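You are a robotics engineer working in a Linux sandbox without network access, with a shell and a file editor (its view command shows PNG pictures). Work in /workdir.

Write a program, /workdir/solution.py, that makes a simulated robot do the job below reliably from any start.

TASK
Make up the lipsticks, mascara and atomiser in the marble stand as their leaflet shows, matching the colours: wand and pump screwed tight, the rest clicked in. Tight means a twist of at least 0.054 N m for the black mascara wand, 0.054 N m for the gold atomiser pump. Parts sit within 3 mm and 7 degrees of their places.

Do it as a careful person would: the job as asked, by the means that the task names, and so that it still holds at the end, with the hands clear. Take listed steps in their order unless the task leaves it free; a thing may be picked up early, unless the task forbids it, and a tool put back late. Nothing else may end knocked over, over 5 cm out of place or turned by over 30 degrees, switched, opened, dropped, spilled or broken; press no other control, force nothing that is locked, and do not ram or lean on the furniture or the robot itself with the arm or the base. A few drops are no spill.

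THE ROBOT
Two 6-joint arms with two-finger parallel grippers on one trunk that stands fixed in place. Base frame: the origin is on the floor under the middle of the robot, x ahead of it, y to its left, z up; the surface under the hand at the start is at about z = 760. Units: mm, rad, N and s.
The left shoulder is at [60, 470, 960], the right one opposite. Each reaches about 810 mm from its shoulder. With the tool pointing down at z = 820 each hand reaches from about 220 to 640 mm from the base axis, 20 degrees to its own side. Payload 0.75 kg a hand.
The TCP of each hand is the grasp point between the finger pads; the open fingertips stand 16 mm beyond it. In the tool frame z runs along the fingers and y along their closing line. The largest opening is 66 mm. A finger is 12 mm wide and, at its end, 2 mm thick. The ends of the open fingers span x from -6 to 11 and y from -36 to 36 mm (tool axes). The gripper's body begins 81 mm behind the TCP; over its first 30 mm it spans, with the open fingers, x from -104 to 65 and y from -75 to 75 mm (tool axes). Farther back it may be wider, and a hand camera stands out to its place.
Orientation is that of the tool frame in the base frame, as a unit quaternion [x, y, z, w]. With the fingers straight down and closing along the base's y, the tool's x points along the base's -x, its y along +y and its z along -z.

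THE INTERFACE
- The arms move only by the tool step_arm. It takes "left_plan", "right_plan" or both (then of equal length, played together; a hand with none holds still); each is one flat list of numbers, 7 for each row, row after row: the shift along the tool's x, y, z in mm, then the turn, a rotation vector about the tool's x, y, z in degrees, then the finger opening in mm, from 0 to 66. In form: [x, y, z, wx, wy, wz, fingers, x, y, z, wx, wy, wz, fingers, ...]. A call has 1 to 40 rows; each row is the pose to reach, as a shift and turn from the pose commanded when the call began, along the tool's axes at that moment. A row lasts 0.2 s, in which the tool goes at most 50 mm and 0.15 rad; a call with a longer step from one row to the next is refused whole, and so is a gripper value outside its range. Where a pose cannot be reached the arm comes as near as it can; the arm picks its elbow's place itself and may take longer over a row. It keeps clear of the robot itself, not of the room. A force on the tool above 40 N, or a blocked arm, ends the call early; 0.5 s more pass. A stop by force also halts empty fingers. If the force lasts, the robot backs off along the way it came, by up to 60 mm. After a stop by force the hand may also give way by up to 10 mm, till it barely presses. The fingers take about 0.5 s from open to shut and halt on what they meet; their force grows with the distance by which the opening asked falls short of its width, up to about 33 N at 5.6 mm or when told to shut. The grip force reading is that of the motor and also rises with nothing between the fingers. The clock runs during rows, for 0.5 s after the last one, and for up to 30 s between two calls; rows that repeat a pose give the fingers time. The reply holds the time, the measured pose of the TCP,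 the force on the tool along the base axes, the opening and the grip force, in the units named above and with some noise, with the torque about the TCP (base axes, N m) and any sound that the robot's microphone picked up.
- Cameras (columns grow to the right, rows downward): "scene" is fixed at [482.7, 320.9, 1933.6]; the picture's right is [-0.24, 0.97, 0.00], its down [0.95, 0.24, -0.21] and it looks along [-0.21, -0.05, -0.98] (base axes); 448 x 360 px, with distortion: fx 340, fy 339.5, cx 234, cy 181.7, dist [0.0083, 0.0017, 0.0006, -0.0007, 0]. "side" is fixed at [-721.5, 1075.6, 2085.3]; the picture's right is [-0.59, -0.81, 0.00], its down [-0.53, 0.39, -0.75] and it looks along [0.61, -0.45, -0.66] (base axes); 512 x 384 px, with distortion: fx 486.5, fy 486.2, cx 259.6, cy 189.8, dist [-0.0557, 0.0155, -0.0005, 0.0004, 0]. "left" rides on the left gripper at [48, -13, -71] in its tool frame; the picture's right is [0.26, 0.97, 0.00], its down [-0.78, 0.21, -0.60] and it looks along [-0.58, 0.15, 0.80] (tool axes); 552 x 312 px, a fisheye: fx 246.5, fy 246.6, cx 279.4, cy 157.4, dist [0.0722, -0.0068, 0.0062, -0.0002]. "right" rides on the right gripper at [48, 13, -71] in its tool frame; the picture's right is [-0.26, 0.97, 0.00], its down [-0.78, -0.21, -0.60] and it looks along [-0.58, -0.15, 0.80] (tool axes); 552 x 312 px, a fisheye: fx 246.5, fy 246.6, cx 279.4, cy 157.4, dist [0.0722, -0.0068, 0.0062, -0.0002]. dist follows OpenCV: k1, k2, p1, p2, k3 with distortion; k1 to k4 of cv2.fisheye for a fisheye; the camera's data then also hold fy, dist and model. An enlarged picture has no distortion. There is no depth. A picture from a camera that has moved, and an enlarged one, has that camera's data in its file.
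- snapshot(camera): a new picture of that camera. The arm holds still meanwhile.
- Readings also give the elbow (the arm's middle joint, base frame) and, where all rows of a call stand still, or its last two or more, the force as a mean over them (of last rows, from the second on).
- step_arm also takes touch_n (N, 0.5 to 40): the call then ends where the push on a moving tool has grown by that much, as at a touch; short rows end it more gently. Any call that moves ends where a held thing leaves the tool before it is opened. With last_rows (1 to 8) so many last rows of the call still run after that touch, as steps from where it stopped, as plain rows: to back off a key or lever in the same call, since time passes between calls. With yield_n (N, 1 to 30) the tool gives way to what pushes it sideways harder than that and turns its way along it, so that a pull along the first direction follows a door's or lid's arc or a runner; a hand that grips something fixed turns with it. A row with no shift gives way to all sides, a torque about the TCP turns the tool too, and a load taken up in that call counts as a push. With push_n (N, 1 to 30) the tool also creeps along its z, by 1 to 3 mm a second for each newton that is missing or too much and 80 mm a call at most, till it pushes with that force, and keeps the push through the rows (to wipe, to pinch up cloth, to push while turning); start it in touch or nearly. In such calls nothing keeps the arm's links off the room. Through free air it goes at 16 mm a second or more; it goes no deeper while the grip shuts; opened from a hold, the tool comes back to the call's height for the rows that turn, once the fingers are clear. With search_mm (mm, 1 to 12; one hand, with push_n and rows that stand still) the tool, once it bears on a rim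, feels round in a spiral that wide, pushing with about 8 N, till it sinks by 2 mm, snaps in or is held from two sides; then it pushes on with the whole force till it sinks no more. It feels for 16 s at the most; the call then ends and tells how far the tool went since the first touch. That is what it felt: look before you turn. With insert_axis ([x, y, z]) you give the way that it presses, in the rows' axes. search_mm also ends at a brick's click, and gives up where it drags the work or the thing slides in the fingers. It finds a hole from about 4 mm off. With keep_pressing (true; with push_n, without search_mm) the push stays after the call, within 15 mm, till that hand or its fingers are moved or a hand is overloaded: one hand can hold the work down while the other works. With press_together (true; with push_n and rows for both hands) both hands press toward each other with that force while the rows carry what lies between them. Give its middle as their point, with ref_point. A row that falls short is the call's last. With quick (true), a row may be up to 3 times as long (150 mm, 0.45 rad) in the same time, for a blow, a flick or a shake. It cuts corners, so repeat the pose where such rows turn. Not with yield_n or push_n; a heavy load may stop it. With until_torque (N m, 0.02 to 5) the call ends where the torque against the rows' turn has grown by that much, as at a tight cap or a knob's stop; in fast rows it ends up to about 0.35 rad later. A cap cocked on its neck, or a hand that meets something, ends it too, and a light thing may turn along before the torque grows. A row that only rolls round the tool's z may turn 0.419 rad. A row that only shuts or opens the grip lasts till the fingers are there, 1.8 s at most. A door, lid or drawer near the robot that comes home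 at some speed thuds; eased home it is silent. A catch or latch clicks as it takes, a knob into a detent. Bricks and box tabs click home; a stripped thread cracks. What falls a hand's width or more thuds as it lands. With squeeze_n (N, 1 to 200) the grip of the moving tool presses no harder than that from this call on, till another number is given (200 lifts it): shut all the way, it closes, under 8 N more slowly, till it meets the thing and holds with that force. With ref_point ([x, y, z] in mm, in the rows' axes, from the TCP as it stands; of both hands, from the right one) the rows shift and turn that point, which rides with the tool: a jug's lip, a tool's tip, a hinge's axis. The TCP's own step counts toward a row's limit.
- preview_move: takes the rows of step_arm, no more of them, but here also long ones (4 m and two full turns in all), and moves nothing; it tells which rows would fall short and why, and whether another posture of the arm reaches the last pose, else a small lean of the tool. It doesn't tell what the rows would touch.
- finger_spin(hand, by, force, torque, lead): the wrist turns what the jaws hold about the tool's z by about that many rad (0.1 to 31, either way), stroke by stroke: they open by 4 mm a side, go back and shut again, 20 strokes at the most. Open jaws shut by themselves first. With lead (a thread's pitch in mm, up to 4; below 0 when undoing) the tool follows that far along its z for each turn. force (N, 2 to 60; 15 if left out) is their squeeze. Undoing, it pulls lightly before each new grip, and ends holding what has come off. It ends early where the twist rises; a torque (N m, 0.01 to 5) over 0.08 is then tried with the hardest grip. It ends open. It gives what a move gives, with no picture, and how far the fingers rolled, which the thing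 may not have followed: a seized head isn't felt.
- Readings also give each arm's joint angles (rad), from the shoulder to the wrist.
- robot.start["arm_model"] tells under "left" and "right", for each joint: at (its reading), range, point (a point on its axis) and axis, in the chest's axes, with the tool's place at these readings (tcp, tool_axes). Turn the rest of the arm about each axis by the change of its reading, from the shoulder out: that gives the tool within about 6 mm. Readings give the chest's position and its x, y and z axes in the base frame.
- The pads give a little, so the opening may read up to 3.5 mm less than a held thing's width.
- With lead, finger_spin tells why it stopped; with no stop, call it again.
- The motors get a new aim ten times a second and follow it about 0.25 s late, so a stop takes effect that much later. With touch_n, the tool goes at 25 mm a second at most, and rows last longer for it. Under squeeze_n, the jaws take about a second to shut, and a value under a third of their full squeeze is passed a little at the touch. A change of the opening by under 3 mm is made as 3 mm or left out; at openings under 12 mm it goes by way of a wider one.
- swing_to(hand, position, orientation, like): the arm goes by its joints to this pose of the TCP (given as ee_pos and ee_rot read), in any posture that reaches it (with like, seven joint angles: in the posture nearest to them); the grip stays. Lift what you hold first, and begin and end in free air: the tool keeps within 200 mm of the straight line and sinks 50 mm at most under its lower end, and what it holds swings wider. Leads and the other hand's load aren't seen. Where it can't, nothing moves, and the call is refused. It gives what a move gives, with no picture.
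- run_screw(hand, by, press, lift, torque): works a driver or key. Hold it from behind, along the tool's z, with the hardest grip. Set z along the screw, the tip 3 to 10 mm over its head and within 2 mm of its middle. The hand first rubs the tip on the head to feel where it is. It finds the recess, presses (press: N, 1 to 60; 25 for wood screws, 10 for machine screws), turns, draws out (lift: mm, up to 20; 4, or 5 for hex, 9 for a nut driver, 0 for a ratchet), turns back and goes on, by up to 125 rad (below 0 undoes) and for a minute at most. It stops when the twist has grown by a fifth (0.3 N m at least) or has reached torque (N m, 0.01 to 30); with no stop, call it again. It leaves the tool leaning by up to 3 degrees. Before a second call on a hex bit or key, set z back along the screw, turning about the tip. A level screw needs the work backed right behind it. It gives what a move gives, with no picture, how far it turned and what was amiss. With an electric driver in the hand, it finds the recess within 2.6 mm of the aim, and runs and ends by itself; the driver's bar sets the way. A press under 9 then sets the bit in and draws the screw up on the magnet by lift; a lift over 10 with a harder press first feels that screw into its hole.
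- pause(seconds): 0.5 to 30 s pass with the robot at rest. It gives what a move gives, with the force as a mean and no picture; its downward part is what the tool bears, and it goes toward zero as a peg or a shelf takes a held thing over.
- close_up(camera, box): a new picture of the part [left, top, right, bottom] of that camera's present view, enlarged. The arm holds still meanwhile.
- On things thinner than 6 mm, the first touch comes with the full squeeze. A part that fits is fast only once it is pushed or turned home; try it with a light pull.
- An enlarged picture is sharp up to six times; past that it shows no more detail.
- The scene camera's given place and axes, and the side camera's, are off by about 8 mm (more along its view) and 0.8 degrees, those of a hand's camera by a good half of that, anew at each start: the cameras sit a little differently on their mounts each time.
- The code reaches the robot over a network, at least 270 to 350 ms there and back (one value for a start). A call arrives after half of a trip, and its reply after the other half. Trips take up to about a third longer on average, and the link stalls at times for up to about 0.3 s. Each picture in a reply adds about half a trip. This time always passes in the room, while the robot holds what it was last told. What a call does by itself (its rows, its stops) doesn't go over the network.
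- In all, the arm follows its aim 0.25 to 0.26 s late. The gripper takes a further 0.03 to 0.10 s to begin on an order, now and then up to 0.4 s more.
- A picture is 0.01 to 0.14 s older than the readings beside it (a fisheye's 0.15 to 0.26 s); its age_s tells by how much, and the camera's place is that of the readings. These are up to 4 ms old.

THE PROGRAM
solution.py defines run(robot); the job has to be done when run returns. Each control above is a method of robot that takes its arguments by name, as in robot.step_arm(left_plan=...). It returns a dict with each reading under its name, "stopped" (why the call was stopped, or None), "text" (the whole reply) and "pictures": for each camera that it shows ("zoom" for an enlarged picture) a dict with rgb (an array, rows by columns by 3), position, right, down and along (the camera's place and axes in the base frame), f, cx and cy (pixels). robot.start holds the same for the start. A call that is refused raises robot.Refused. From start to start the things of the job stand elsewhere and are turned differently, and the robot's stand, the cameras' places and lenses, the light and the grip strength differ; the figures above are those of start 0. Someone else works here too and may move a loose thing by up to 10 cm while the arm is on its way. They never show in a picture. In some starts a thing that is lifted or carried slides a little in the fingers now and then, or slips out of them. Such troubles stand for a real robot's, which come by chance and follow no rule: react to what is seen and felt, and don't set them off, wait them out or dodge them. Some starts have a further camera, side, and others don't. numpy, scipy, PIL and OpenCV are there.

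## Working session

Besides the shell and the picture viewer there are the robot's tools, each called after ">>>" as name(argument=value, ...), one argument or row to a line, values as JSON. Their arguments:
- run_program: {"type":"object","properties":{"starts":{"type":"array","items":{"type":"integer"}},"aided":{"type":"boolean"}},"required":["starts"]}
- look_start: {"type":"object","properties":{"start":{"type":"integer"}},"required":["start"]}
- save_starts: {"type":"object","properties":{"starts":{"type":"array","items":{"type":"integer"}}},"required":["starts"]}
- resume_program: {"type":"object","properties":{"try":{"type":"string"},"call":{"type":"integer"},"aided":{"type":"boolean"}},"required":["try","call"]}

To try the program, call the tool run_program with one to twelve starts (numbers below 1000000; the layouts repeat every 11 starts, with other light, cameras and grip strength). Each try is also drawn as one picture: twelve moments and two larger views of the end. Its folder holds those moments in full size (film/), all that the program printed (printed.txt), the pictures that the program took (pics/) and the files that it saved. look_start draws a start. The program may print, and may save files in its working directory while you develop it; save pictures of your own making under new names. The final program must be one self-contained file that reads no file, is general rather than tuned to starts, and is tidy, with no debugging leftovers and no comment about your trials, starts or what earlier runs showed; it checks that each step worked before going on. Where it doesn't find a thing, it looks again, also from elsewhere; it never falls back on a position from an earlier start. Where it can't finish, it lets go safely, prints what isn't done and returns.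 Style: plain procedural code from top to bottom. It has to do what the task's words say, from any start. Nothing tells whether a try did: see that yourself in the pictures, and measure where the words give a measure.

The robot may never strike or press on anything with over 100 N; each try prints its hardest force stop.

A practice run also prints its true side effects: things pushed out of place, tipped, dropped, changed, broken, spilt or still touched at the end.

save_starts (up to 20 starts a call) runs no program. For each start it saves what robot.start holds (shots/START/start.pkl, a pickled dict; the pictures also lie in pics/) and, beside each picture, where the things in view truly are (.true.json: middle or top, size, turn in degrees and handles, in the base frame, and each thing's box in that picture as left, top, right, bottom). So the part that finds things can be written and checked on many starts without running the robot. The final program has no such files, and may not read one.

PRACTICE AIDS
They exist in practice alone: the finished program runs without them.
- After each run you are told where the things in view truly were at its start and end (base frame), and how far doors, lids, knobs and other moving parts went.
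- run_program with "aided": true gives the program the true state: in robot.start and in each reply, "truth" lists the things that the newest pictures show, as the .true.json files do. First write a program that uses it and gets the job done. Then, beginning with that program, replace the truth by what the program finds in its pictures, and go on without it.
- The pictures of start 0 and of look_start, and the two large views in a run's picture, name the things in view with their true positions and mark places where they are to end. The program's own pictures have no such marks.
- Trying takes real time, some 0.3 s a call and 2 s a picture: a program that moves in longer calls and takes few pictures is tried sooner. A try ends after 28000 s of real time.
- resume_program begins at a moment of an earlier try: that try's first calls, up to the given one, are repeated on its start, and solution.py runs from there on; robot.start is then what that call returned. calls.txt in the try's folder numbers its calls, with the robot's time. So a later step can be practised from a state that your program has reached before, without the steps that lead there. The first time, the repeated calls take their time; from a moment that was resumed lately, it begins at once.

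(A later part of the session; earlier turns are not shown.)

```bash
cd /workdir/src; ls -la; wc -l *.py; cat build.sh; cat 10_head.py 20_geometry.py
```

```text
total 116
drwxr-xr-x 2 agent agent  4096 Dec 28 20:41 .
drwxr-xr-x 9 agent agent  4096 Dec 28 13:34 ..
-rw-r--r-- 1 agent agent  4042 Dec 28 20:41 10_head.py
-rw-r--r-- 1 agent agent  5857 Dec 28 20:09 20_geometry.py
-rw-r--r-- 1 agent agent  6464 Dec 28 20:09 30_shapes.py
-rw-r--r-- 1 agent agent 16752 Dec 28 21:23 40_vision.py
-rw-r--r-- 1 agent agent  9204 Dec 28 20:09 50_motion.py
-rw-r--r-- 1 agent agent 22973 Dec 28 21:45 60_steps.py
-rw-r--r-- 1 agent agent  8765 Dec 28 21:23 70_job.py
-rwxr-xr-x 1 agent agent   151 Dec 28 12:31 build.sh
-rw-r--r-- 1 agent agent  4659 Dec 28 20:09 hooks.py
-rw-r--r-- 1 agent agent   123 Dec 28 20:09 x1.py
-rw-r--r-- 1 agent agent   375 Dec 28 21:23 x2.py
   77 10_head.py
  179 20_geometry.py
  128 30_shapes.py
  304 40_vision.py
  179 50_motion.py
  537 60_steps.py
  202 70_job.py
   68 hooks.py
    3 x1.py
    6 x2.py
 1683 total
#!/bin/sh
# usage: build.sh [extra dev files]
cd /workdir/src && cat [1-9]0_*.py "$@" > /workdir/solution.py && cat [1-9]0_*.py > /workdir/dev/core.py
"""Makes up the lipsticks, the mascara and the atomiser in the marble stand.

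The right hand reaches the refill block and the left hand the stand, so each part is passed from one to the other.
Everything is measured by fitting the outlines of the known shapes to the hand cameras' pictures; one Kalman filter
holds the places of all things together with the errors of the arms' joint readings. Units: mm, rad, N.
"""
from types import SimpleNamespace

import cv2
import numpy as np
from scipy.spatial import ConvexHull
from scipy.spatial.transform import Rotation

# ---------------------------------------------------------------- the things

TABLE_Z = 760.0
HANDS = ('left', 'right')


def tier(half, bottom, top, colour, corner=None, half_y=None, at=(0, 0)):
    """An upright prism: round, or a rectangle with rounded corners."""
    return SimpleNamespace(half=np.array([half, half_y or half], float), bottom=bottom, top=top, colour=colour,
                           round=corner is None, corner=half if corner is None else corner, at=np.array(at, float))


def lipstick(colour):
    return {f'{colour} case': [tier(12, 0, 12, colour, corner=0.2), tier(12, 12, 38, colour, corner=3)],
            f'{colour} refill': [tier(7.9, 0, 42, 'gold'), tier(6.0, 42, 60, colour)],
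            f'{colour} cover': [tier(11.3, 0, 42.8, colour)]}


SHAPES = {
    'block': [tier(112, 0, 13, 'wood', corner=6, half_y=85), tier(50, 13, 68, 'wood', corner=0.5, half_y=16, at=(58, 56))],
    'stand': [tier(120, 0, 34, 'marble', corner=8, half_y=32)],
    **lipstick('red'), **lipstick('purple'),
    'barrel': [tier(9.85, 0, 60, 'black', corner=1.5)],
    'neck': [tier(5.5, 0, 8, 'white'), tier(7.4, 8, 20, 'white')],
    'wand': [tier(2.2, 0, 17, 'black'), tier(1.5, 17, 48, 'black'), tier(10.3, 48, 89.4, 'black')],
    'flask': [tier(14, 0, 52, 'teal', corner=1.5), tier(7.17, 52, 62, 'teal')],
    'pump': [tier(2.0, 0, 44, 'white'), tier(10.4, 44, 58, 'gold'), tier(6.37, 58, 73, 'white')],
    'teal cover': [tier(10.3, 0, 22, 'teal')],
}
BORES = {'red case': (8.3, 38), 'purple case': (8.3, 38), 'barrel': (5.65, 60), 'neck': (4.7, 20), 'flask': (5.3, 62),
         'red cover': (9.1, 0), 'purple cover': (9.1, 0), 'teal cover': (7.5, 0)}  # the radius and height of each mouth
POCKETS = {'red cover': (-87, -60, 5), 'purple refill': (-29, -60, 5), 'red case': (29, -60, 5), 'neck': (87, -60, 5),
           'purple cover': (-87, -2, 5), 'red refill': (-29, -2, 5), 'teal cover': (29, -2, 5), 'flask': (87, -2, 5),
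           'purple case': (-87, 56, 5), 'barrel': (-29, 56, 5), 'wand': (29, 56, 20), 'pump': (87, 56, 24)}
SOCKETS = {'red': (-90, 12.4), 'purple': (-30, 12.4), 'black': (30, 10.4), 'teal': (90, 14.4)}  # place, half width
DOT_Y, DOT_RADIUS = -23, 4.9

# ---------------------------------------------------------------- the robot

MOUNTS = {'left': ((48, -12.6, -71.45), (-0.54396, -0.41853, 1.2637)),  # the cameras in their tool frames
          'right': ((48, 12.6, -71.45), (-0.44845, -0.58215, 1.75987))}
PICTURE_SIZE = (552, 312)
JOINTS = [0, 1, 3, 4, 5, 6]  # the third reading belongs to no joint
FRICTION = np.array([.004, .012, .006, .002, .002, .004])  # how far each joint trails its command
STIFFNESS = np.array([43, 265, 227, 78, 37, 10.4]) * 1000  # N mm for each rad by which the command leads
SAG = np.array([0, .021, .005, 0, .002, 0])
OFFSET_SPREAD = np.array([.015, .02, .025, .03, .04, .03])  # the joints' true angles less their readings
PLAY_SPREAD = np.array([.0008, .001, .001, .003, .003, .003])  # the part of that which changes with each move
ELBOW_BENT = 0.65  # a straighter arm moves too roughly
TIP_Z = 15.0
WIDEST = 66.0
PLINTH_X, PLINTH_Z = 200.0, 838.0  # the front and the top of what the robot stands on

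# The filter keeps six error terms for each of these.
SLOTS = {name: slice(6 * i, 6 * i + 6) for i, name in enumerate([*HANDS, 'left play', 'right play', *SHAPES])}
TERMS = 6 * len(SLOTS)

world = SimpleNamespace()


class Trouble(Exception):
    """A step that could not be done."""


# ---------------------------------------------------------------- geometry

def rigid(shift=(0, 0, 0), turn=(0, 0, 0)):
    pose = np.eye(4)
    pose[:3, :3] = cv2.Rodrigues(np.array(turn, float))[0]
    pose[:3, 3] = shift
    return pose


def upright(place, yaw=0.0):
    return rigid(place, (0, 0, yaw))


def inverse(pose):
    result = np.eye(4)
    result[:3, :3] = pose[:3, :3].T
    result[:3, 3] = -pose[:3, :3].T @ pose[:3, 3]
    return result


def carry(pose, points):
    return np.asarray(points, float) @ pose[:3, :3].T + pose[:3, 3]


def turn_of(matrix):
    return Rotation.from_matrix(matrix[:3, :3]).as_rotvec()


def yaw_of(pose):
    return np.arctan2(pose[1, 0] - pose[0, 1], pose[0, 0] + pose[1, 1])


def lean_of(pose):
    return np.arccos(np.clip(pose[2, 2], -1, 1))


def difference(goal, pose):
    """The shift and the turn, in base axes, that lead from pose to goal."""
    return np.r_[goal[:3, 3] - pose[:3, 3], turn_of(goal[:3, :3] @ pose[:3, :3].T)]


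def raised(pose, height):
    return rigid((0, 0, height)) @ pose


def direction(heading):
    return np.array([np.cos(heading), np.sin(heading), 0])


def pointing(place, yaw=0.0, tilt=0.0):
    """A tool pose with the fingers down, leaning by tilt toward the direction yaw, the camera behind them."""
    return upright(place, yaw) @ rigid(turn=(0, np.pi - tilt, 0))


def forward(hand, angles):
    """The tool's pose at these joint angles, and each joint's twist about the base's origin."""
    arm = world.arms[hand]
    chain, twists = np.eye(4), np.zeros((6, 6))
    for j in range(6):
        axis, point = chain[:3, :3] @ arm.axes[j], carry(chain, arm.points[j])
        twists[:, j] = np.r_[np.cross(point, axis), axis]
        link = rigid(turn=arm.axes[j] * (angles[j] - arm.zero[j]))
        link[:3, 3] = arm.points[j] - link[:3, :3] @ arm.points[j]
        chain = chain @ link
    return chain @ arm.tool, twists


def about(point, twists):
    """The same twists, giving the motion of this point."""
    return np.vstack([twists[:3] + np.cross(twists[3:].T, point).T, twists[3:]])


def solve_joints(hand, goal, angles):
    """The joint angles near the given ones that bring the tool nearest to goal, and by how much they miss it."""
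    angles, weights = np.array(angles), np.array([1, 1, 1, 200, 200, 200])
    for _ in range(40):
        pose, twists = forward(hand, angles)
        error, rows = difference(goal, pose) * weights, about(pose[:3, 3], twists) * weights[:, None]
        step = np.linalg.solve(rows.T @ rows + 4 * np.eye(6), rows.T @ error)
        angles += step * min(1, 0.3 / (np.abs(step).max() + 1e-12))
        if np.abs(step).max() < 1e-5:
            break
    return angles, np.linalg.norm(error)


# ---------------------------------------------------------------- what is believed to be where

def true_angles(hand):
    arm = world.arms[hand]
    return arm.angles + arm.offsets + arm.play


def frame(name):
    """The pose of a hand or a thing, and the twist that each of the filter's terms gives it."""
    twists = np.zeros((6, TERMS))
    if name == 'table':
        return rigid((0, 0, TABLE_Z)), twists
    if name in HANDS:
        pose, joint_twists = forward(name, true_angles(name))
        twists[:, SLOTS[name]] = twists[:, SLOTS[name + ' play']] = joint_twists
        return pose, twists
    holder, local = world.places[name]
    pose, twists = frame(holder)
    pose = pose @ local
    axes = pose[:3, :3]
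    twists[:, SLOTS[name]] = np.block([[axes, np.cross(pose[:3, 3], axes.T).T], [np.zeros((3, 3)), axes]])
    return pose, twists


def pose_of(name):
    return frame(name)[0]


def length_of(name):
    return SHAPES[name][-1].top


def girth_of(name):
    return max(prism.half[0] for prism in SHAPES[name])


def middle_of(name):
    return carry(pose_of(name), (0, 0, length_of(name) / 2))


def heights_of(name):
    """The heights of a thing's lowest and highest point."""
    ends = carry(pose_of(name), [(0, 0, 0), (0, 0, length_of(name))])[:, 2]
    return np.sort(ends) + np.array([-1, 1]) * girth_of(name) * np.sin(lean_of(pose_of(name)))


def doubt(name, spread, pivot=0.0):
    """Allows that a pose has changed by about spread, turning about the height pivot on its axis."""
    lever = np.eye(6)
    lever[0, 4], lever[1, 3] = -pivot, pivot
    world.cov[SLOTS[name], SLOTS[name]] += lever @ np.diag(np.square(spread)) @ lever.T


def loosen(name, shift, turn):
    """Allows that a thing, standing or lying, has slid and turned on the table by about so much."""
    east, north, up = pose_of(name)[:3, :3]
    modes = np.array([[*east * shift, 0, 0, 0], [*north * shift, 0, 0, 0],
                      [*np.cross((0, 0, length_of(name) / 2), up) * turn, *up * turn]])
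    world.cov[SLOTS[name], SLOTS[name]] += modes.T @ modes


def put(name, holder, local, spread, pivot=0.0):
    world.places[name] = (holder, local)
    world.cov[SLOTS[name], :] = world.cov[:, SLOTS[name]] = 0
    doubt(name, spread, pivot)


def holder_of(name):
    return world.places[name][0]


def correct(terms):
    for hand, arm in world.arms.items():
        arm.offsets = arm.offsets + terms[SLOTS[hand]]
        arm.play = arm.play + terms[SLOTS[hand + ' play']]
    for name, (holder, local) in world.places.items():
        world.places[name] = (holder, local @ rigid(*terms[SLOTS[name]].reshape(2, 3)))


def remember():
    return dict(world.places), world.cov.copy(), {hand: (arm.offsets, arm.play) for hand, arm in world.arms.items()}


def recall(belief):
    world.places, world.cov = dict(belief[0]), belief[1].copy()
    for hand, arm in world.arms.items():
        arm.offsets, arm.play = belief[2][hand]


def group(name):
    """A thing and all that it holds."""
    return [name] + [part for child, (holder, _) in world.places.items() if holder == name for part in group(child)]
```

```bash
cd /workdir/src; cat 30_shapes.py 40_vision.py
```

```text
# ---------------------------------------------------------------- outlines and solids
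# An outline is an array with a row for each point: its place, then the direction of the edge there.

def line(start, end, count):
    start, end = np.array(start, float), np.array(end, float)
    along = (np.arange(count)[:, None] + 0.5) / count
    return np.hstack([start + (end - start) * along, np.tile((end - start) / np.linalg.norm(end - start), (count, 1))])


def circle(centre, radius, z):
    angles = np.linspace(0, 2 * np.pi, max(16, int(3 * radius)), endpoint=False)
    cos, sin = np.cos(angles), np.sin(angles)
    return np.column_stack([centre[0] + radius * cos, centre[1] + radius * sin, z + 0 * cos, -sin, cos, 0 * cos])


def rectangle(centre, half, z, corner):
    sides = []
    for along, across in ((0, 1), (1, 0)):
        run, out = np.eye(3)[along] * (half[along] - corner - 0.5), np.eye(3)[across] * half[across]
        count = int(2 * np.sqrt(half[along]))
        sides += [line(np.r_[centre, z] + side - run, np.r_[centre, z] + side + run, count + count // 2)
                  for side in (out, -out)]
    return np.vstack(sides)


def silhouette(prism, eye):
    angles = (np.arange(4)[:, None] + np.linspace(0, 1, 13)) * np.pi / 2
    corners = np.array([[1, 1], [-1, 1], [-1, -1], [1, -1]])[:, None] * (prism.half - prism.corner)
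    around = (corners + prism.corner * np.stack([np.cos(angles), np.sin(angles)], -1)).reshape(-1, 2) + prism.at
    ahead, rays = prism.at - eye[:2], around - eye[:2]
    bearing = np.arctan2(ahead[0] * rays[:, 1] - ahead[1] * rays[:, 0], rays @ ahead)
    count = int(np.clip((prism.top - prism.bottom) / 2.5, 3, 14))
    return np.vstack([line((*around[i], prism.bottom + 1), (*around[i], prism.top - 1), count)
                      for i in (bearing.argmin(), bearing.argmax())])


def outline(name, eye):
    """The edges of a thing in its own frame, for an eye at that place."""
    pieces = []
    for prism in SHAPES[name]:
        ends = [prism.top] if name in ('block', 'stand') else [prism.bottom, prism.top]
        pieces += [circle(prism.at, prism.half[0], z) if prism.round else rectangle(prism.at, prism.half, z, prism.corner)
                   for z in ends]
        if prism.bottom > 0 or name not in ('block', 'stand'):
            pieces.append(silhouette(prism, eye))
    top = length_of(name)
    if name in BORES:
        pieces.append(circle((0, 0), *BORES[name]))
    if name == 'stand':
        for x, half in SOCKETS.values():
            pieces += [rectangle((x, 0), (half, half), top, 1), circle((x, DOT_Y), DOT_RADIUS, top)]
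    return np.vstack(pieces)


def planes(prism):
    """The half spaces that bound a prism, a little inside its faces."""
    angles = np.arange(16) * np.pi / 8
    normals = np.column_stack([np.cos(angles), np.sin(angles)])
    reach = np.abs(normals) @ (prism.half - prism.corner) + 0.98 * prism.corner + normals @ prism.at - 0.25
    return np.vstack([np.column_stack([normals, np.zeros(16), -reach]),
                      [0, 0, 1, 0.25 - prism.top], [0, 0, -1, 0.25 + prism.bottom]])


def gripper_pieces(gap):
    """The gripper as frustums along its z: (x from, x to, y from, y to, z) at each end. The fingers come first."""
    finger = [((-1.2, 9, 0, 2.1, TIP_Z), (-18, 18, 4.5, 21.5, -30)), ((-18, 18, 4.5, 21.5, -30), (-28, 28, 4, 25, -38)),
              ((-28, 28, 4, 25, -38), (-28, 28, 5, 25, -80))]
    pieces = [[(x0, x1, side * (gap / 2 + y0), side * (gap / 2 + y1), z) for x0, x1, y0, y1, z in piece]
              for piece in finger for side in (1, -1)]
    boxes = [(-30, 30, -75, 75, -70, -105), (-45, 20, -40, 40, -105, -200), (-125, -45, -22, 22, -90, -150),
             (36, 65, -28, 28, -58, -86)]
    return pieces + [[(*box[:4], box[4]), (*box[:4], box[5])] for box in boxes]


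def finger_solids(gap):
    solids = []
    for piece in gripper_pieces(gap)[:6]:
        corners = [(x, y, z) for x0, x1, y0, y1, z in piece for x in (x0, x1) for y in (y0, y1)]
        solids.append(np.unique(ConvexHull(corners).equations.round(6), axis=0) - [0, 0, 0, 1.2])
    return solids


def finger_outline(gap):
    """The edges of the two fingers that the hand's own camera sees sharply."""
    y = gap / 2 - 0.06
    return np.vstack([line(np.multiply(start, (1, side, 1)), np.multiply(end, (1, side, 1)), count)
                      for side in (1, -1) for start, end, count in (
                          ((7.59, y, 15.04), (-0.2, y, 15.04), 10),
                          ((-1.72, y + 0.15, 13.54), (-15.73, y + 4.03, -24.96), 20),
                          ((8.8, y + 2.62, 13.84), (15.0, y + 15.96, -16.96), 20))])


def hidden(eye, points, solids):
    """Which of the points lie behind or in one of the convex solids."""
    result = np.zeros(len(points), bool)
    for solid in solids:
        start, slope = solid[:, :3] @ eye + solid[:, 3], (points - eye) @ solid[:, :3].T
        crossing = -start / np.where(np.abs(slope) < 1e-9, 1e-9, slope)
        result |= np.where(slope <= -1e-9, crossing, 0).max(1) < np.where(slope > -1e-9, crossing, 1).min(1).clip(None, 1)
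    return result


def distance_to(name, points):
    """How far the points, given in the base frame, lie outside a thing."""
    local = carry(inverse(pose_of(name)), points)
    distances = []
    for prism in SHAPES[name]:
        beyond = np.abs(local[:, :2] - prism.at) - (prism.half - prism.corner)
        aside = np.linalg.norm(beyond.clip(0), axis=1) - prism.corner
        distances.append(np.maximum(aside, np.maximum(local[:, 2] - prism.top, prism.bottom - local[:, 2])))
    return np.min(distances, axis=0)


def clearance(tool, gap, ignore):
    """The room that the gripper has at this pose. The body's counts half, as its shape is known less well."""
    steps = np.linspace(0, 1, 7)
    pieces = []
    for near, far in np.array(gripper_pieces(gap), float):
        slices = near + (far - near) * steps[:, None]
        pieces.append([(x0 + (x1 - x0) * a, y0 + (y1 - y0) * b, z)
                       for x0, x1, y0, y1, z in slices for a in steps for b in np.linspace(0, 1, 2 + int(abs(y1 - y0) / 10))])
    points = carry(tool, np.vstack(pieces))
    furniture = [points[:, 2] - TABLE_Z, np.maximum(points[:, 0] - PLINTH_X, points[:, 2] - PLINTH_Z)]
    room = np.min(furniture + [distance_to(name, points) for name in world.places if name not in ignore], axis=0)
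    room[sum(map(len, pieces[:2])):] /= 2
    return room.min()


# ---------------------------------------------------------------- fitting outlines to a picture

def project(view, points):
    """The pixels of points given in the camera's frame."""
    x, y, z = np.moveaxis(points, -1, 0)
    if view.get('model') == 'fisheye':
        radius = np.hypot(x, y) + 1e-9
        angle = np.arctan2(radius, z)
        scale = angle * np.polyval([*view['dist'][3::-1], 1], angle ** 2) / radius
    else:
        scale = 1 / np.maximum(z, 1e-3)
    return np.stack([view['cx'] + view['f'] * x * scale, view['cy'] + view.get('fy', view['f']) * y * scale], -1)


def in_picture(view, pixels, margin=3):
    height, width = view['rgb'].shape[:2]
    return np.all((pixels > margin) & (pixels < np.array([width, height]) - 1 - margin), axis=-1)


def sample(image, pixels):
    pixels = pixels.astype(np.float32)
    return cv2.remap(image, pixels[..., 0], pixels[..., 1], cv2.INTER_LINEAR, borderMode=cv2.BORDER_REPLICATE)


def camera_of(hand):
    return pose_of(hand) @ world.arms[hand].mount


def edge_pixels(view, points, directions):
    """For edge points in the camera's frame: their pixels, the edges' normals there, and the pixels' derivatives."""
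    pixels = project(view, points)
    slopes = np.stack([(project(view, points + 0.01 * step) - pixels) / 0.01 for step in np.eye(3)], -1)
    tangents = np.einsum('nij,nj->ni', slopes, directions)
    normals = tangents[:, ::-1] * [1, -1] / (np.linalg.norm(tangents, axis=1, keepdims=True) + 1e-12)
    return pixels, normals, slopes


def blocked(view, points):
    """Which of the points, given in the base frame, are hidden from the camera by a thing or a finger."""
    eye = camera_of(view['hand'])[:3, 3]
    solids = {name: [planes(prism) for prism in SHAPES[name]] for name in world.places}
    solids.update({hand: finger_solids(arm.gap) for hand, arm in world.arms.items()})
    result = np.zeros(len(points), bool)
    for name, pieces in solids.items():
        local = inverse(pose_of(name))
        result |= hidden(carry(local, eye), carry(local, points), pieces)
    return result


def expected_edges(view, names):
    """The edge points of these things that the view should show, and how they move with the filter's terms."""
    tool, tool_twists = frame(view['hand'])
    camera = tool @ world.arms[view['hand']].mount
    frames = [frame(name) for name in names]
    outlines = [outline(name, carry(inverse(pose), camera[:3, 3])) for name, (pose, _) in zip(names, frames)]
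    owners = np.repeat(np.arange(len(names)), [len(edges) for edges in outlines])
    points = np.vstack([carry(pose, edges[:, :3]) for edges, (pose, _) in zip(outlines, frames)])
    directions = np.vstack([edges[:, 3:] @ pose[:3, :3].T for edges, (pose, _) in zip(outlines, frames)])
    pixels, normals, slopes = edge_pixels(view, carry(inverse(camera), points), directions @ camera[:3, :3])
    seen = in_picture(view, pixels)
    seen[seen] = ~blocked(view, points[seen])
    slopes = slopes[seen] @ camera[:3, :3].T
    by_twist = np.concatenate([slopes, np.cross(points[seen, None], slopes)], axis=2)
    moves = by_twist @ np.array([twists - tool_twists for _, twists in frames])[owners[seen]]
    return SimpleNamespace(pixels=pixels[seen], normals=normals[seen], moves=moves, owners=owners[seen])


def find_edges(view, pixels, normals, reach):
    """How far along each normal the nearest strong edge lies, and how strong it is."""
    steps = np.arange(-reach - 1, reach + 1.01, 0.5)
    along = normals[:, ::-1] * [1, -1]
    profile = sum(sample(view['smooth'], (pixels + k * along)[:, None] + steps[:, None] * normals[:, None])
                  for k in (-1, 0, 1)) / 3
    slope = np.linalg.norm(profile[:, 2:] - profile[:, :-2], axis=2)
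    peaks = slope[:, 1:-1] * (slope[:, 1:-1] >= slope[:, :-2]) * (slope[:, 1:-1] > slope[:, 2:])
    best = (peaks * np.exp(-0.7 * (steps[2:-2] / reach) ** 2)).argmax(1)
    before, peak, after = (slope[np.arange(len(best)), best + k] for k in range(3))
    refined = 0.25 * (before - after) / np.minimum(before - 2 * peak + after, -1e-6)
    return steps[best + 2] + refined.clip(-0.5, 0.5), np.where(peaks.max(1) > 0, peak, 0)


def grain_of(view):
    """At each pixel, the doubled direction of the edge there, as long as the edge is clear, up to 1."""
    dx, dy = (cv2.Sobel(cv2.GaussianBlur(view['smooth'], (0, 0), 0.8), -1, *order) / 8 for order in ((1, 0), (0, 1)))
    return np.dstack([(dx * dx - dy * dy).sum(2), 2 * (dx * dy).sum(2)]) / ((dx * dx + dy * dy).sum(2) + 15)[..., None]


def agreement(grain, pixels, normals):
    """For each set of pixels, how well the picture's edges there have these normals."""
    doubled = np.column_stack([normals[:, 0] ** 2 - normals[:, 1] ** 2, 2 * normals[:, 0] * normals[:, 1]])
    return np.einsum('tnk,nk->t', sample(grain, pixels), doubled) / len(normals)


def search_edges(view, names, spread):
    """The filter's terms that lay the outlines best on the picture's edges, moving them by about spread pixels."""
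    edges = expected_edges(view, names)
    if len(edges.pixels) < 10:
        return np.zeros(TERMS)
    keep = slice(None, None, 1 + len(edges.pixels) // 300)
    pixels, normals, moves = edges.pixels[keep], edges.normals[keep], edges.moves[keep]
    root = np.linalg.cholesky(world.cov)
    _, sizes, modes = np.linalg.svd(moves.reshape(-1, TERMS) @ root / np.sqrt(len(pixels)), full_matrices=False)
    modes = root @ modes[:8].T * np.minimum(1, spread * view['zoom'] / (sizes[:8] + 1e-9))
    moves = (moves @ modes).astype(np.float32)
    grain, random, best = grain_of(view), np.random.default_rng(0), np.zeros((1, 8))
    for scatter, blur, count in ((1.2, 2.0, 4000), (0.5, 1.5, 1500), (0.3, 1.0, 1500), (0.15, 1.0, 1500), (0.08, 0.5, 1500)):
        trials = np.vstack([best, best[random.integers(len(best), size=count)] + random.normal(0, scatter, (count, 8))])
        places = pixels + (moves @ trials.T.astype(np.float32)).transpose(2, 0, 1)
        scores = agreement(cv2.GaussianBlur(grain, (0, 0), blur * view['zoom']), places, normals) - 0.002 * (trials ** 2).sum(1)
        best = trials[np.argsort(-scores)[:30]]
    return modes @ best[0]


def fit(view, names, spread=0):
    """Corrects the belief by the view. Gives, for each thing, the share of its outline that lies on an edge."""
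    total = search_edges(view, names, spread) if spread else np.zeros(TERMS)
    correct(total)
    prior = np.linalg.inv(world.cov)
    for reach in np.array([4, 3, 2, 1.5, 1.5]) * view['zoom']:
        edges = expected_edges(view, names)
        if len(edges.pixels) < 10:
            return dict.fromkeys([*names, 'all'], 0.0)
        offsets, strengths = find_edges(view, edges.pixels, edges.normals, reach)
        rows = np.einsum('ni,nik->nk', edges.normals, edges.moves)
        step = np.zeros(TERMS)
        for power in (1, 1, 2, 2):
            misfits = offsets - rows @ step
            weights = np.clip(strengths / 6, 0, 1) ** 2 / (1 + (misfits / (0.3 * reach)) ** 2) ** power / view['zoom'] ** 2
            information = prior + (rows.T * weights) @ rows
            step = np.linalg.solve(information, (rows.T * weights) @ offsets - prior @ total)
        correct(step)
        total = total + step
    world.cov = np.linalg.inv(information)
    world.cov = (world.cov + world.cov.T) / 2
    good = (np.abs(offsets - rows @ step) < 0.6 * view['zoom']) & (strengths > 2.5)
    shares = {name: good[edges.owners == i].sum() / max(12, np.sum(edges.owners == i)) for i, name in enumerate(names)}
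    return {**shares, 'all': good.sum() / max(30, len(good))}


def as_view(picture, hand):
    smooth = cv2.GaussianBlur(picture['rgb'].astype(np.float32), (0, 0), 0.7)
    return {**picture, 'hand': hand, 'smooth': smooth, 'zoom': max(1.0, np.sqrt(picture['f'] / 250))}


def calibrate_mount(hand, views):
    """Finds how the camera sits on its hand from views of the empty fingers, each given with their gap."""
    nominal = inverse(rigid(*MOUNTS[hand]))
    across = np.arange(-9, 9.1)
    shifts = np.stack(np.meshgrid(across, across, np.arange(-14, 14.1, 2)), -1).reshape(-1, 3)
    scores = 0
    for view, gap in views:
        edges = finger_outline(gap)
        points = carry(nominal, edges[:, :3])
        pixels, normals, _ = edge_pixels(view, points, edges[:, 3:] @ nominal[:3, :3].T)
        outward = pixels - np.repeat(pixels.reshape(2, -1, 2).mean(1), len(pixels) // 2, axis=0)
        normals *= np.sign((outward * normals).sum(1))[:, None]
        light, places = np.log(view['smooth'].max(2) + 15), project(view, points + shifts[:, None])
        scores += np.clip(sample(light, places + 2 * normals) - sample(light, places - 2 * normals), -0.5, 0.6).mean(1)
    error, prior = np.r_[shifts[scores.argmax()], 0, 0, 0], 1 / np.square([3, 3, 5, .005, .005, .005])
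    for reach in (4, 3, 2, 2, 2):
        to_camera = rigid(error[:3], error[3:]) @ nominal
        information, pull = np.diag(prior), -prior * error
        for view, gap in views:
            edges = finger_outline(gap)
            points = carry(to_camera, edges[:, :3])
            pixels, normals, slopes = edge_pixels(view, points, edges[:, 3:] @ to_camera[:3, :3].T)
            offsets, strengths = find_edges(view, pixels, normals, reach)
            weights = (np.clip(strengths / 10, 0, 1) / (1 + (offsets / (0.4 * reach)) ** 2)) ** 2
            rows = np.einsum('ni,nik->nk', normals, slopes)
            rows = np.hstack([rows, np.cross(points, rows)])
            information += (rows.T * weights) @ rows
            pull += (rows.T * weights) @ offsets
        error += np.linalg.solve(information, pull)
    world.arms[hand].mount = inverse(rigid(error[:3], error[3:]) @ nominal)


# ---------------------------------------------------------------- finding things by their colours

def colour_masks(view):
    """Where the view shows each colour, judged against the white table."""
    image = view['smooth']
    dimmest = image.min(2)
    low, high = np.percentile(dimmest[dimmest > 0.3 * np.percentile(dimmest, 97)], [40, 90])
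    white = np.median(image[(dimmest >= low) & (dimmest <= high)], axis=0)
    hue, saturation, value = cv2.split(cv2.cvtColor(image / white.astype(np.float32), cv2.COLOR_RGB2HSV))

    def near(middle, width):
        return np.abs((hue - middle + 180) % 360 - 180) < width

    return {'white': (saturation < .08) & (value > .55),
            'marble': near(20, 28) & (saturation >= .08) & (saturation < .33) & (value > .5),
            'wood': near(26, 14) & (saturation >= .33) & (value > .12),
            'black': (value < .33) & (saturation * value < .06),
            'gold': near(40, 12) & (saturation > .45) & (value > .3),
            'red': near(356, 14) & (saturation > .45) & (value > .2),
            'purple': near(283, 30) & (saturation > .25) & (saturation * value > .08),
            'teal': near(178, 22) & (saturation > .3) & (saturation * value > .1)}


def colour_probes(name):
    """Points in the frame of the block or the stand, with the colour expected there and a weight."""
    base = SHAPES[name][0]
    rim = [rectangle((0, 0), base.half + margin, base.top, 0)[::2, :3] for margin in (-6, 10)]
    probes = [(point, base.colour, 1.0) for point in rim[0]] + [(point, base.colour, -1.0) for point in rim[1]]
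    if name == 'stand':
        for colour, (x, _) in SOCKETS.items():
            probes += [((x, DOT_Y, base.top), colour, 4.0), ((x, 0, base.top), 'white', -2.0)]
    for part in group(name)[1:]:
        prism = SHAPES[part][-1]
        inside = carry(inverse(pose_of(name)) @ pose_of(part), (0, 0, prism.top - 8))
        probes.append((inside, prism.colour, 4.0))
    return probes


def colour_search(view, probes, yaws, count):
    """The places and turns on the table at which the probes meet their colours best."""
    cell, margin = 4.0, 40
    camera = camera_of(view['hand'])
    grid = np.stack(np.meshgrid(np.arange(60, 900, cell), np.arange(-540, 620, cell), indexing='ij'), -1)
    masks, layers = colour_masks(view), {}
    for point, colour, _ in probes:
        key = (colour, round(point[2] / 4) * 4)
        if key not in layers:
            pixels = project(view, carry(inverse(camera), np.dstack([grid, np.full(grid.shape[:2], TABLE_Z + key[1])])))
            layer = sample(masks[colour].astype(np.float32), pixels) * in_picture(view, pixels)
            layers[key] = cv2.GaussianBlur(layer.astype(np.float32), (0, 0), 0.8)
    rows, columns = np.subtract(grid.shape[:2], 2 * margin)
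    scores = np.zeros((len(yaws), rows, columns), np.float32)
    for score, yaw in zip(scores, yaws):
        turned = carry(upright((0, 0, 0), yaw), [point for point, _, _ in probes])
        for (i, j), (point, colour, weight) in zip(np.round(turned[:, :2] / cell).astype(int) + margin, probes):
            score += weight * layers[colour, round(point[2] / 4) * 4][i:i + rows, j:j + columns]
    found = []
    for _ in range(count):
        k, i, j = np.unravel_index(scores.argmax(), scores.shape)
        found.append(upright((*grid[i + margin, j + margin], 0), yaws[k]))
        scores[np.cos(yaws - yaws[k]) > np.cos(0.3), max(0, i - 4):i + 5, max(0, j - 4):j + 5] = -np.inf
    return found


def evidence(view, names, share):
    """By how many points a fitted outline lies on edges more often than it would by chance."""
    return (share - 0.4) * len(expected_edges(view, names).pixels)


def find_fixture(view, name):
    """Looks for the block or the stand anywhere in the view. Tells whether it was found."""
    before, tries = remember(), []

    def try_at(local):
        put(name, 'table', local, (30, 30, 0.5, .001, .001, 0.2))
        share = fit(view, group(name), spread=4)['all']
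        tries.append((share, len(tries), evidence(view, group(name), share), remember()))
        recall(before)

    for local in colour_search(view, colour_probes(name), np.radians(np.arange(0, 360, 4)), 4):
        try_at(local)
    best = max(tries)[-1][0][name][1]
    for along in (-60, 60):  # the rows repeat, so a fit may be one place off
        try_at(best @ rigid((along, 0, 0)))
    found = [tried for tried in tries if tried[2] > 15]
    if found:
        recall(max(found)[-1])
    return bool(found)


def search_table(view, name, stances, count):
    """The poses on the bare table, in one of these stances, at which a part's outline and colours fit the view best."""
    camera, across = camera_of(view['hand']), np.arange(-19, 20, 2.0)
    to_camera, eye = inverse(camera), camera[:3, 3]
    shifts = np.stack(np.meshgrid(across, across, [0]), -1).reshape(-1, 3)
    grain, masks = cv2.GaussianBlur(grain_of(view), (0, 0), 0.8), colour_masks(view)
    prisms = [prism for prism in SHAPES[name] if prism.colour != 'white' and prism.half[0] > 4] or SHAPES[name]
    colours = {prism.colour: cv2.GaussianBlur(masks[prism.colour].astype(np.float32), (0, 0), 1) for prism in prisms}
    found = []
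    for centre in np.stack(np.meshgrid(np.arange(180, 700, 40), np.arange(-440, 560, 40), TABLE_Z), -1).reshape(-1, 3):
        middles = centre + shifts + carry(stances[0], (0, 0, length_of(name) / 2))
        if np.linalg.norm(centre[:2] - eye[:2]) > 280:
            continue
        free = in_picture(view, project(view, carry(to_camera, middles)), 8) & ~blocked(view, middles)
        free &= np.minimum(distance_to('block', middles * [1, 1, 0] + [0, 0, TABLE_Z + 5]),
                           distance_to('stand', middles * [1, 1, 0] + [0, 0, TABLE_Z + 5])) > 6
        for stance in stances if free.any() else []:
            pose = rigid(centre) @ stance
            tint = np.mean([sample(colours[prism.colour], project(view, carry(to_camera, carry(
                pose, np.linspace((0, 0, prism.bottom + 2), (0, 0, prism.top - 2), 5)) + shifts[free, None]))).mean(1)
                for prism in prisms], axis=0)
            if tint.max() < 0.25:
                continue
            local_eye = carry(inverse(pose), eye)
            edges = outline(name, local_eye)
            edges = edges[~hidden(local_eye, edges[:, :3], [planes(prism) for prism in SHAPES[name]])]
            points = carry(pose, edges[:, :3])
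            normals = edge_pixels(view, carry(to_camera, points), edges[:, 3:] @ (to_camera @ pose)[:3, :3].T)[1]
            scores = agreement(grain, project(view, carry(to_camera, points + shifts[free, None])), normals)
            scores += 0.3 * tint - (tint < 0.25)
            found.append((scores.max(), rigid(shifts[free][scores.argmax()]) @ pose))
    best = []
    for _, pose in sorted(found, key=lambda candidate: -candidate[0]):
        if all(np.linalg.norm(difference(pose, other) * [1, 1, 1, 8, 8, 8]) > 12 for other in best):
            best.append(pose)
    return best[:count]
```

```bash
cd /workdir/src; cat 50_motion.py
```

```text
# ---------------------------------------------------------------- moving

def set_up(robot):
    start = robot.start
    chest = np.eye(4)
    chest[:3, :3], chest[:3, 3] = np.transpose(start['chest axes']), start['chest position']
    world.robot, world.arms, world.places, world.cov = robot, {}, {}, np.zeros((TERMS, TERMS))
    world.heard, world.fast = [], set()
    for hand in HANDS:
        model = start['arm_model'][hand]
        axes = np.array(model['axis'])[JOINTS] @ chest[:3, :3].T
        world.arms[hand] = SimpleNamespace(
            axes=axes / np.linalg.norm(axes, axis=1, keepdims=True), points=carry(chest, np.array(model['point'])[JOINTS]),
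            zero=np.array(model['at'])[JOINTS], limits=np.array(model['range'])[JOINTS],
            tool=chest @ rigid(model['tcp'], turn_of(np.transpose(model['tool_axes']))), mount=rigid(*MOUNTS[hand]),
            angles=np.array(start[f'{hand}_joint angles'])[JOINTS], offsets=np.zeros(6), play=np.zeros(6),
            lead=np.zeros(6), gap=start[f'{hand}_finger_gap'], opening=WIDEST,
            lens={key: start['pictures'][hand][key] for key in ('model', 'dist', 'f', 'fy', 'cx', 'cy')})
        doubt(hand, OFFSET_SPREAD)
        doubt(hand + ' play', PLAY_SPREAD)
    for name in ('block', 'stand'):
        put(name, 'table', upright((0, 0, -2000)), np.ones(6))  # out of the way until it is found
    for name, pocket in POCKETS.items():
        put(name, 'block', upright(pocket), (0.3, 0.3, 0.2, .005, .005, .01))


def read_angles(hand, reply):
    """The joints' readings, refined by the reading of the tool's pose, which is finer."""
    angles, weights = np.array(reply[f'{hand}_joint angles'])[JOINTS], 1 / np.array([.1, .1, .1, .001, .001, .001])
    pose, twists = forward(hand, angles)
    read = rigid(reply[f'{hand}_ee_pos'], Rotation.from_quat(reply[f'{hand}_ee_rot']).as_rotvec())
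    rows = about(pose[:3, 3], twists) * weights[:, None]
    return angles + np.linalg.solve(rows.T @ rows + np.eye(6) / .0007 ** 2, rows.T @ (difference(read, pose) * weights))


def take_reading(reply):
    """Notes the arms' readings. What is known of a joint's error fades as the joint moves."""
    world.heard += [word for line in reply['text'].splitlines() if line.startswith('heard:')
                    for word in line.replace(',', ' ').split()[1:]]
    for hand, arm in world.arms.items():
        angles = read_angles(hand, reply)
        moved = np.abs(angles - arm.angles)
        kept = np.exp(-moved / 0.03)
        slot = SLOTS[hand + ' play']
        world.cov[slot, :] *= kept[:, None]
        world.cov[:, slot] *= kept
        world.cov[slot, slot] += np.diag((1 - kept ** 2) * PLAY_SPREAD ** 2 + 0.0002 ** 2 * (moved.max() > 0.001))
        world.cov[SLOTS[hand], SLOTS[hand]] += np.eye(6) * 0.001 ** 2 * moved.max()
        arm.lead = arm.lead + arm.angles - angles
        arm.angles, arm.play, arm.gap = angles, arm.play * kept, reply[f'{hand}_finger_gap']
    return reply


def send(hand, rows, **options):
    """Plays these shifts and turns, and makes sure that nothing stopped them and nothing was lost."""
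    arm = world.arms[hand]
    plan = [float(value) for row in rows for value in (*row, arm.opening)]
    reply = take_reading(world.robot.step_arm(**{f'{hand}_plan': plan}, **options))
    if reply['stopped']:
        arm.lead = np.zeros(6)
        raise Trouble(reply['stopped'])
    if len(group(hand)) > 1 and arm.gap < 5:
        raise Trouble(f'the {group(hand)[1]} has slipped out')
    return reply


def joints_for(hand, goal, near=None):
    """The joint angles for a tool pose, with the wrist bent the usual way, or None where it is out of easy reach."""
    angles, miss = solve_joints(hand, goal, true_angles(hand) if near is None else near)
    if angles[4] < 0:
        angles[3:] = angles[3] + np.pi, -angles[4], angles[5] + np.pi
    angles[[3, 5]] = (angles[[3, 5]] + np.pi) % (2 * np.pi) - np.pi
    low, high = world.arms[hand].limits.T
    within = np.all(angles > low + 0.15) and np.all(angles < high - 0.15)
    return angles if miss < 0.5 and within and angles[2] > ELBOW_BENT else None


def run_path(hand, path, strains=None, touching=False):
    """Sends the arm through these true joint angles.

    Each joint's command leads it by what friction holds it back, and by its strain: the joints are springs, so that
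    makes the tool press. In free air a joint that has gone some way is taken to trail by just its friction.
    """
    arm = world.arms[hand]
    start, readings = true_angles(hand), arm.angles
    origin = inverse(forward(hand, readings - SAG + arm.lead)[0])
    aim, lead, run, rows = start.copy(), arm.lead.clip(-FRICTION, FRICTION), np.zeros(6), [np.zeros(6)]
    for angles, strain in zip(path, strains or [0] * len(path)):
        way = np.where(np.abs(angles - aim) > 0.002, angles - aim, 0)
        aim, run = aim + way, np.where(way * run < 0, way, run + way)
        lead = np.where(way != 0, np.sign(way) * FRICTION, lead)
        command = readings + aim - start - SAG + lead + strain
        step = origin @ forward(hand, command)[0]
        row = np.r_[step[:3, 3], np.degrees(turn_of(step))]
        jump = row - rows[-1]
        pieces = 1 + int(max(np.linalg.norm(jump[:3]) / 48, np.linalg.norm(jump[3:]) / 8.2))
        rows += [row - jump * k / pieces for k in reversed(range(pieces))]
    arm.lead = command + SAG - readings
    send(hand, rows[1:] + rows[-1:])
    if not touching:
        arm.lead = np.where(np.abs(run) > 0.006, lead, arm.lead.clip(-FRICTION, FRICTION))


def move(hand, *goals, speed=25.0, touching=False):
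    """Moves the tool along straight lines through the goals, at about speed mm a row."""
    angles, path = true_angles(hand), []
    for goal in goals:
        start, target = forward(hand, angles)[0], joints_for(hand, goal, angles)
        if target is None:
            raise Trouble(f'the {hand} hand cannot reach {goal[:3, 3].round()}')
        way = difference(goal, start)
        turn = max(np.linalg.norm(way[3:]), np.abs(target - angles).max())
        count = 1 + int(max(np.linalg.norm(way[:3]) / speed, turn / 0.075))
        for share in 0.5 - 0.5 * np.cos(np.pi * np.arange(1, count + 1) / count):
            between = angles + (target - angles) * share
            pose = forward(hand, between)[0]
            pose[:3, 3] = start[:3, 3] + way[:3] * share
            path.append(solve_joints(hand, pose, between)[0])
        angles = target
    while path:
        turns = np.abs(np.diff([true_angles(hand), *path[:30]], axis=0)).sum(1).cumsum()
        count = max(1, np.sum(turns < 3))  # the rows of one call may not add up to half a turn
        run_path(hand, path[:count], touching=touching)
        path = path[count:]


def settle(hand, goal, point, tolerance, tries=5):
    """Comes down onto the goal anew until this point of the tool is within tolerance of where it should be.

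    The joints stick, so small corrections don't take; but the same approach ends alike each time.
    """
    for _ in range(tries):
        error = carry(goal, point) - carry(pose_of(hand), point)
        if np.linalg.norm(error * [1, 1, 0.4]) < tolerance:
            return True
        angles = joints_for(hand, goal)
        if angles is None:
            return False
        back = solve_joints(hand, raised(goal, 12), angles)[0] - angles
        back[0] = np.copysign(0.008, world.arms[hand].lead[0]) * -1
        run_path(hand, [angles + back * share for share in (1, 1, 0.6, 0.3, 0)])
    return False


def push(hand, force, point):
    """Presses down through this point with a force that grows from nothing."""
    strain = about(point, forward(hand, true_angles(hand))[1])[2] * -force / STIFFNESS
    shares = np.linspace(0, 1, 2 + int(force / 4))[1:]
    run_path(hand, [true_angles(hand)] * len(shares), [strain * share for share in shares], touching=True)


def relax(hand):
    """Lays each joint's command on the joint, so that the arm neither presses nor creeps."""
    run_path(hand, [true_angles(hand)] * 2, [-world.arms[hand].lead.clip(-FRICTION, FRICTION)] * 2, touching=True)


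def roll(hand, by):
    """Turns the wrist alone, about the tool's z. Gives the torque against that turn, with the joint's friction."""
    count = 1 + int(abs(by) / 0.25)
    world.arms[hand].lead[5] -= by
    reply = send(hand, [(0, 0, 0, 0, 0, np.degrees(by * (k + 1) / count)) for k in range(count)])
    return -np.sign(by) * np.dot(reply[f'{hand}_ft_torque'], pose_of(hand)[:3, 2])


def grip(hand, opening, squeeze=200):
    world.arms[hand].opening = min(opening, WIDEST)
    send(hand, [np.zeros(6)], squeeze_n=squeeze)


def take_view(hand, point=None, half=100):
    """A picture from a hand's camera: the whole of it, or enlarged about a point."""
    if point is None:
        return as_view(world.robot.snapshot(camera=hand)['pictures'][hand], hand)
    pixel = project(world.arms[hand].lens, carry(inverse(camera_of(hand)), point))
    middle = np.clip(pixel, half, np.subtract(PICTURE_SIZE, half)).round().astype(int)
    box = [*(middle - half).tolist(), *(middle + half).tolist()]
    return as_view(world.robot.close_up(camera=hand, box=box)['pictures']['zoom'], hand)
```

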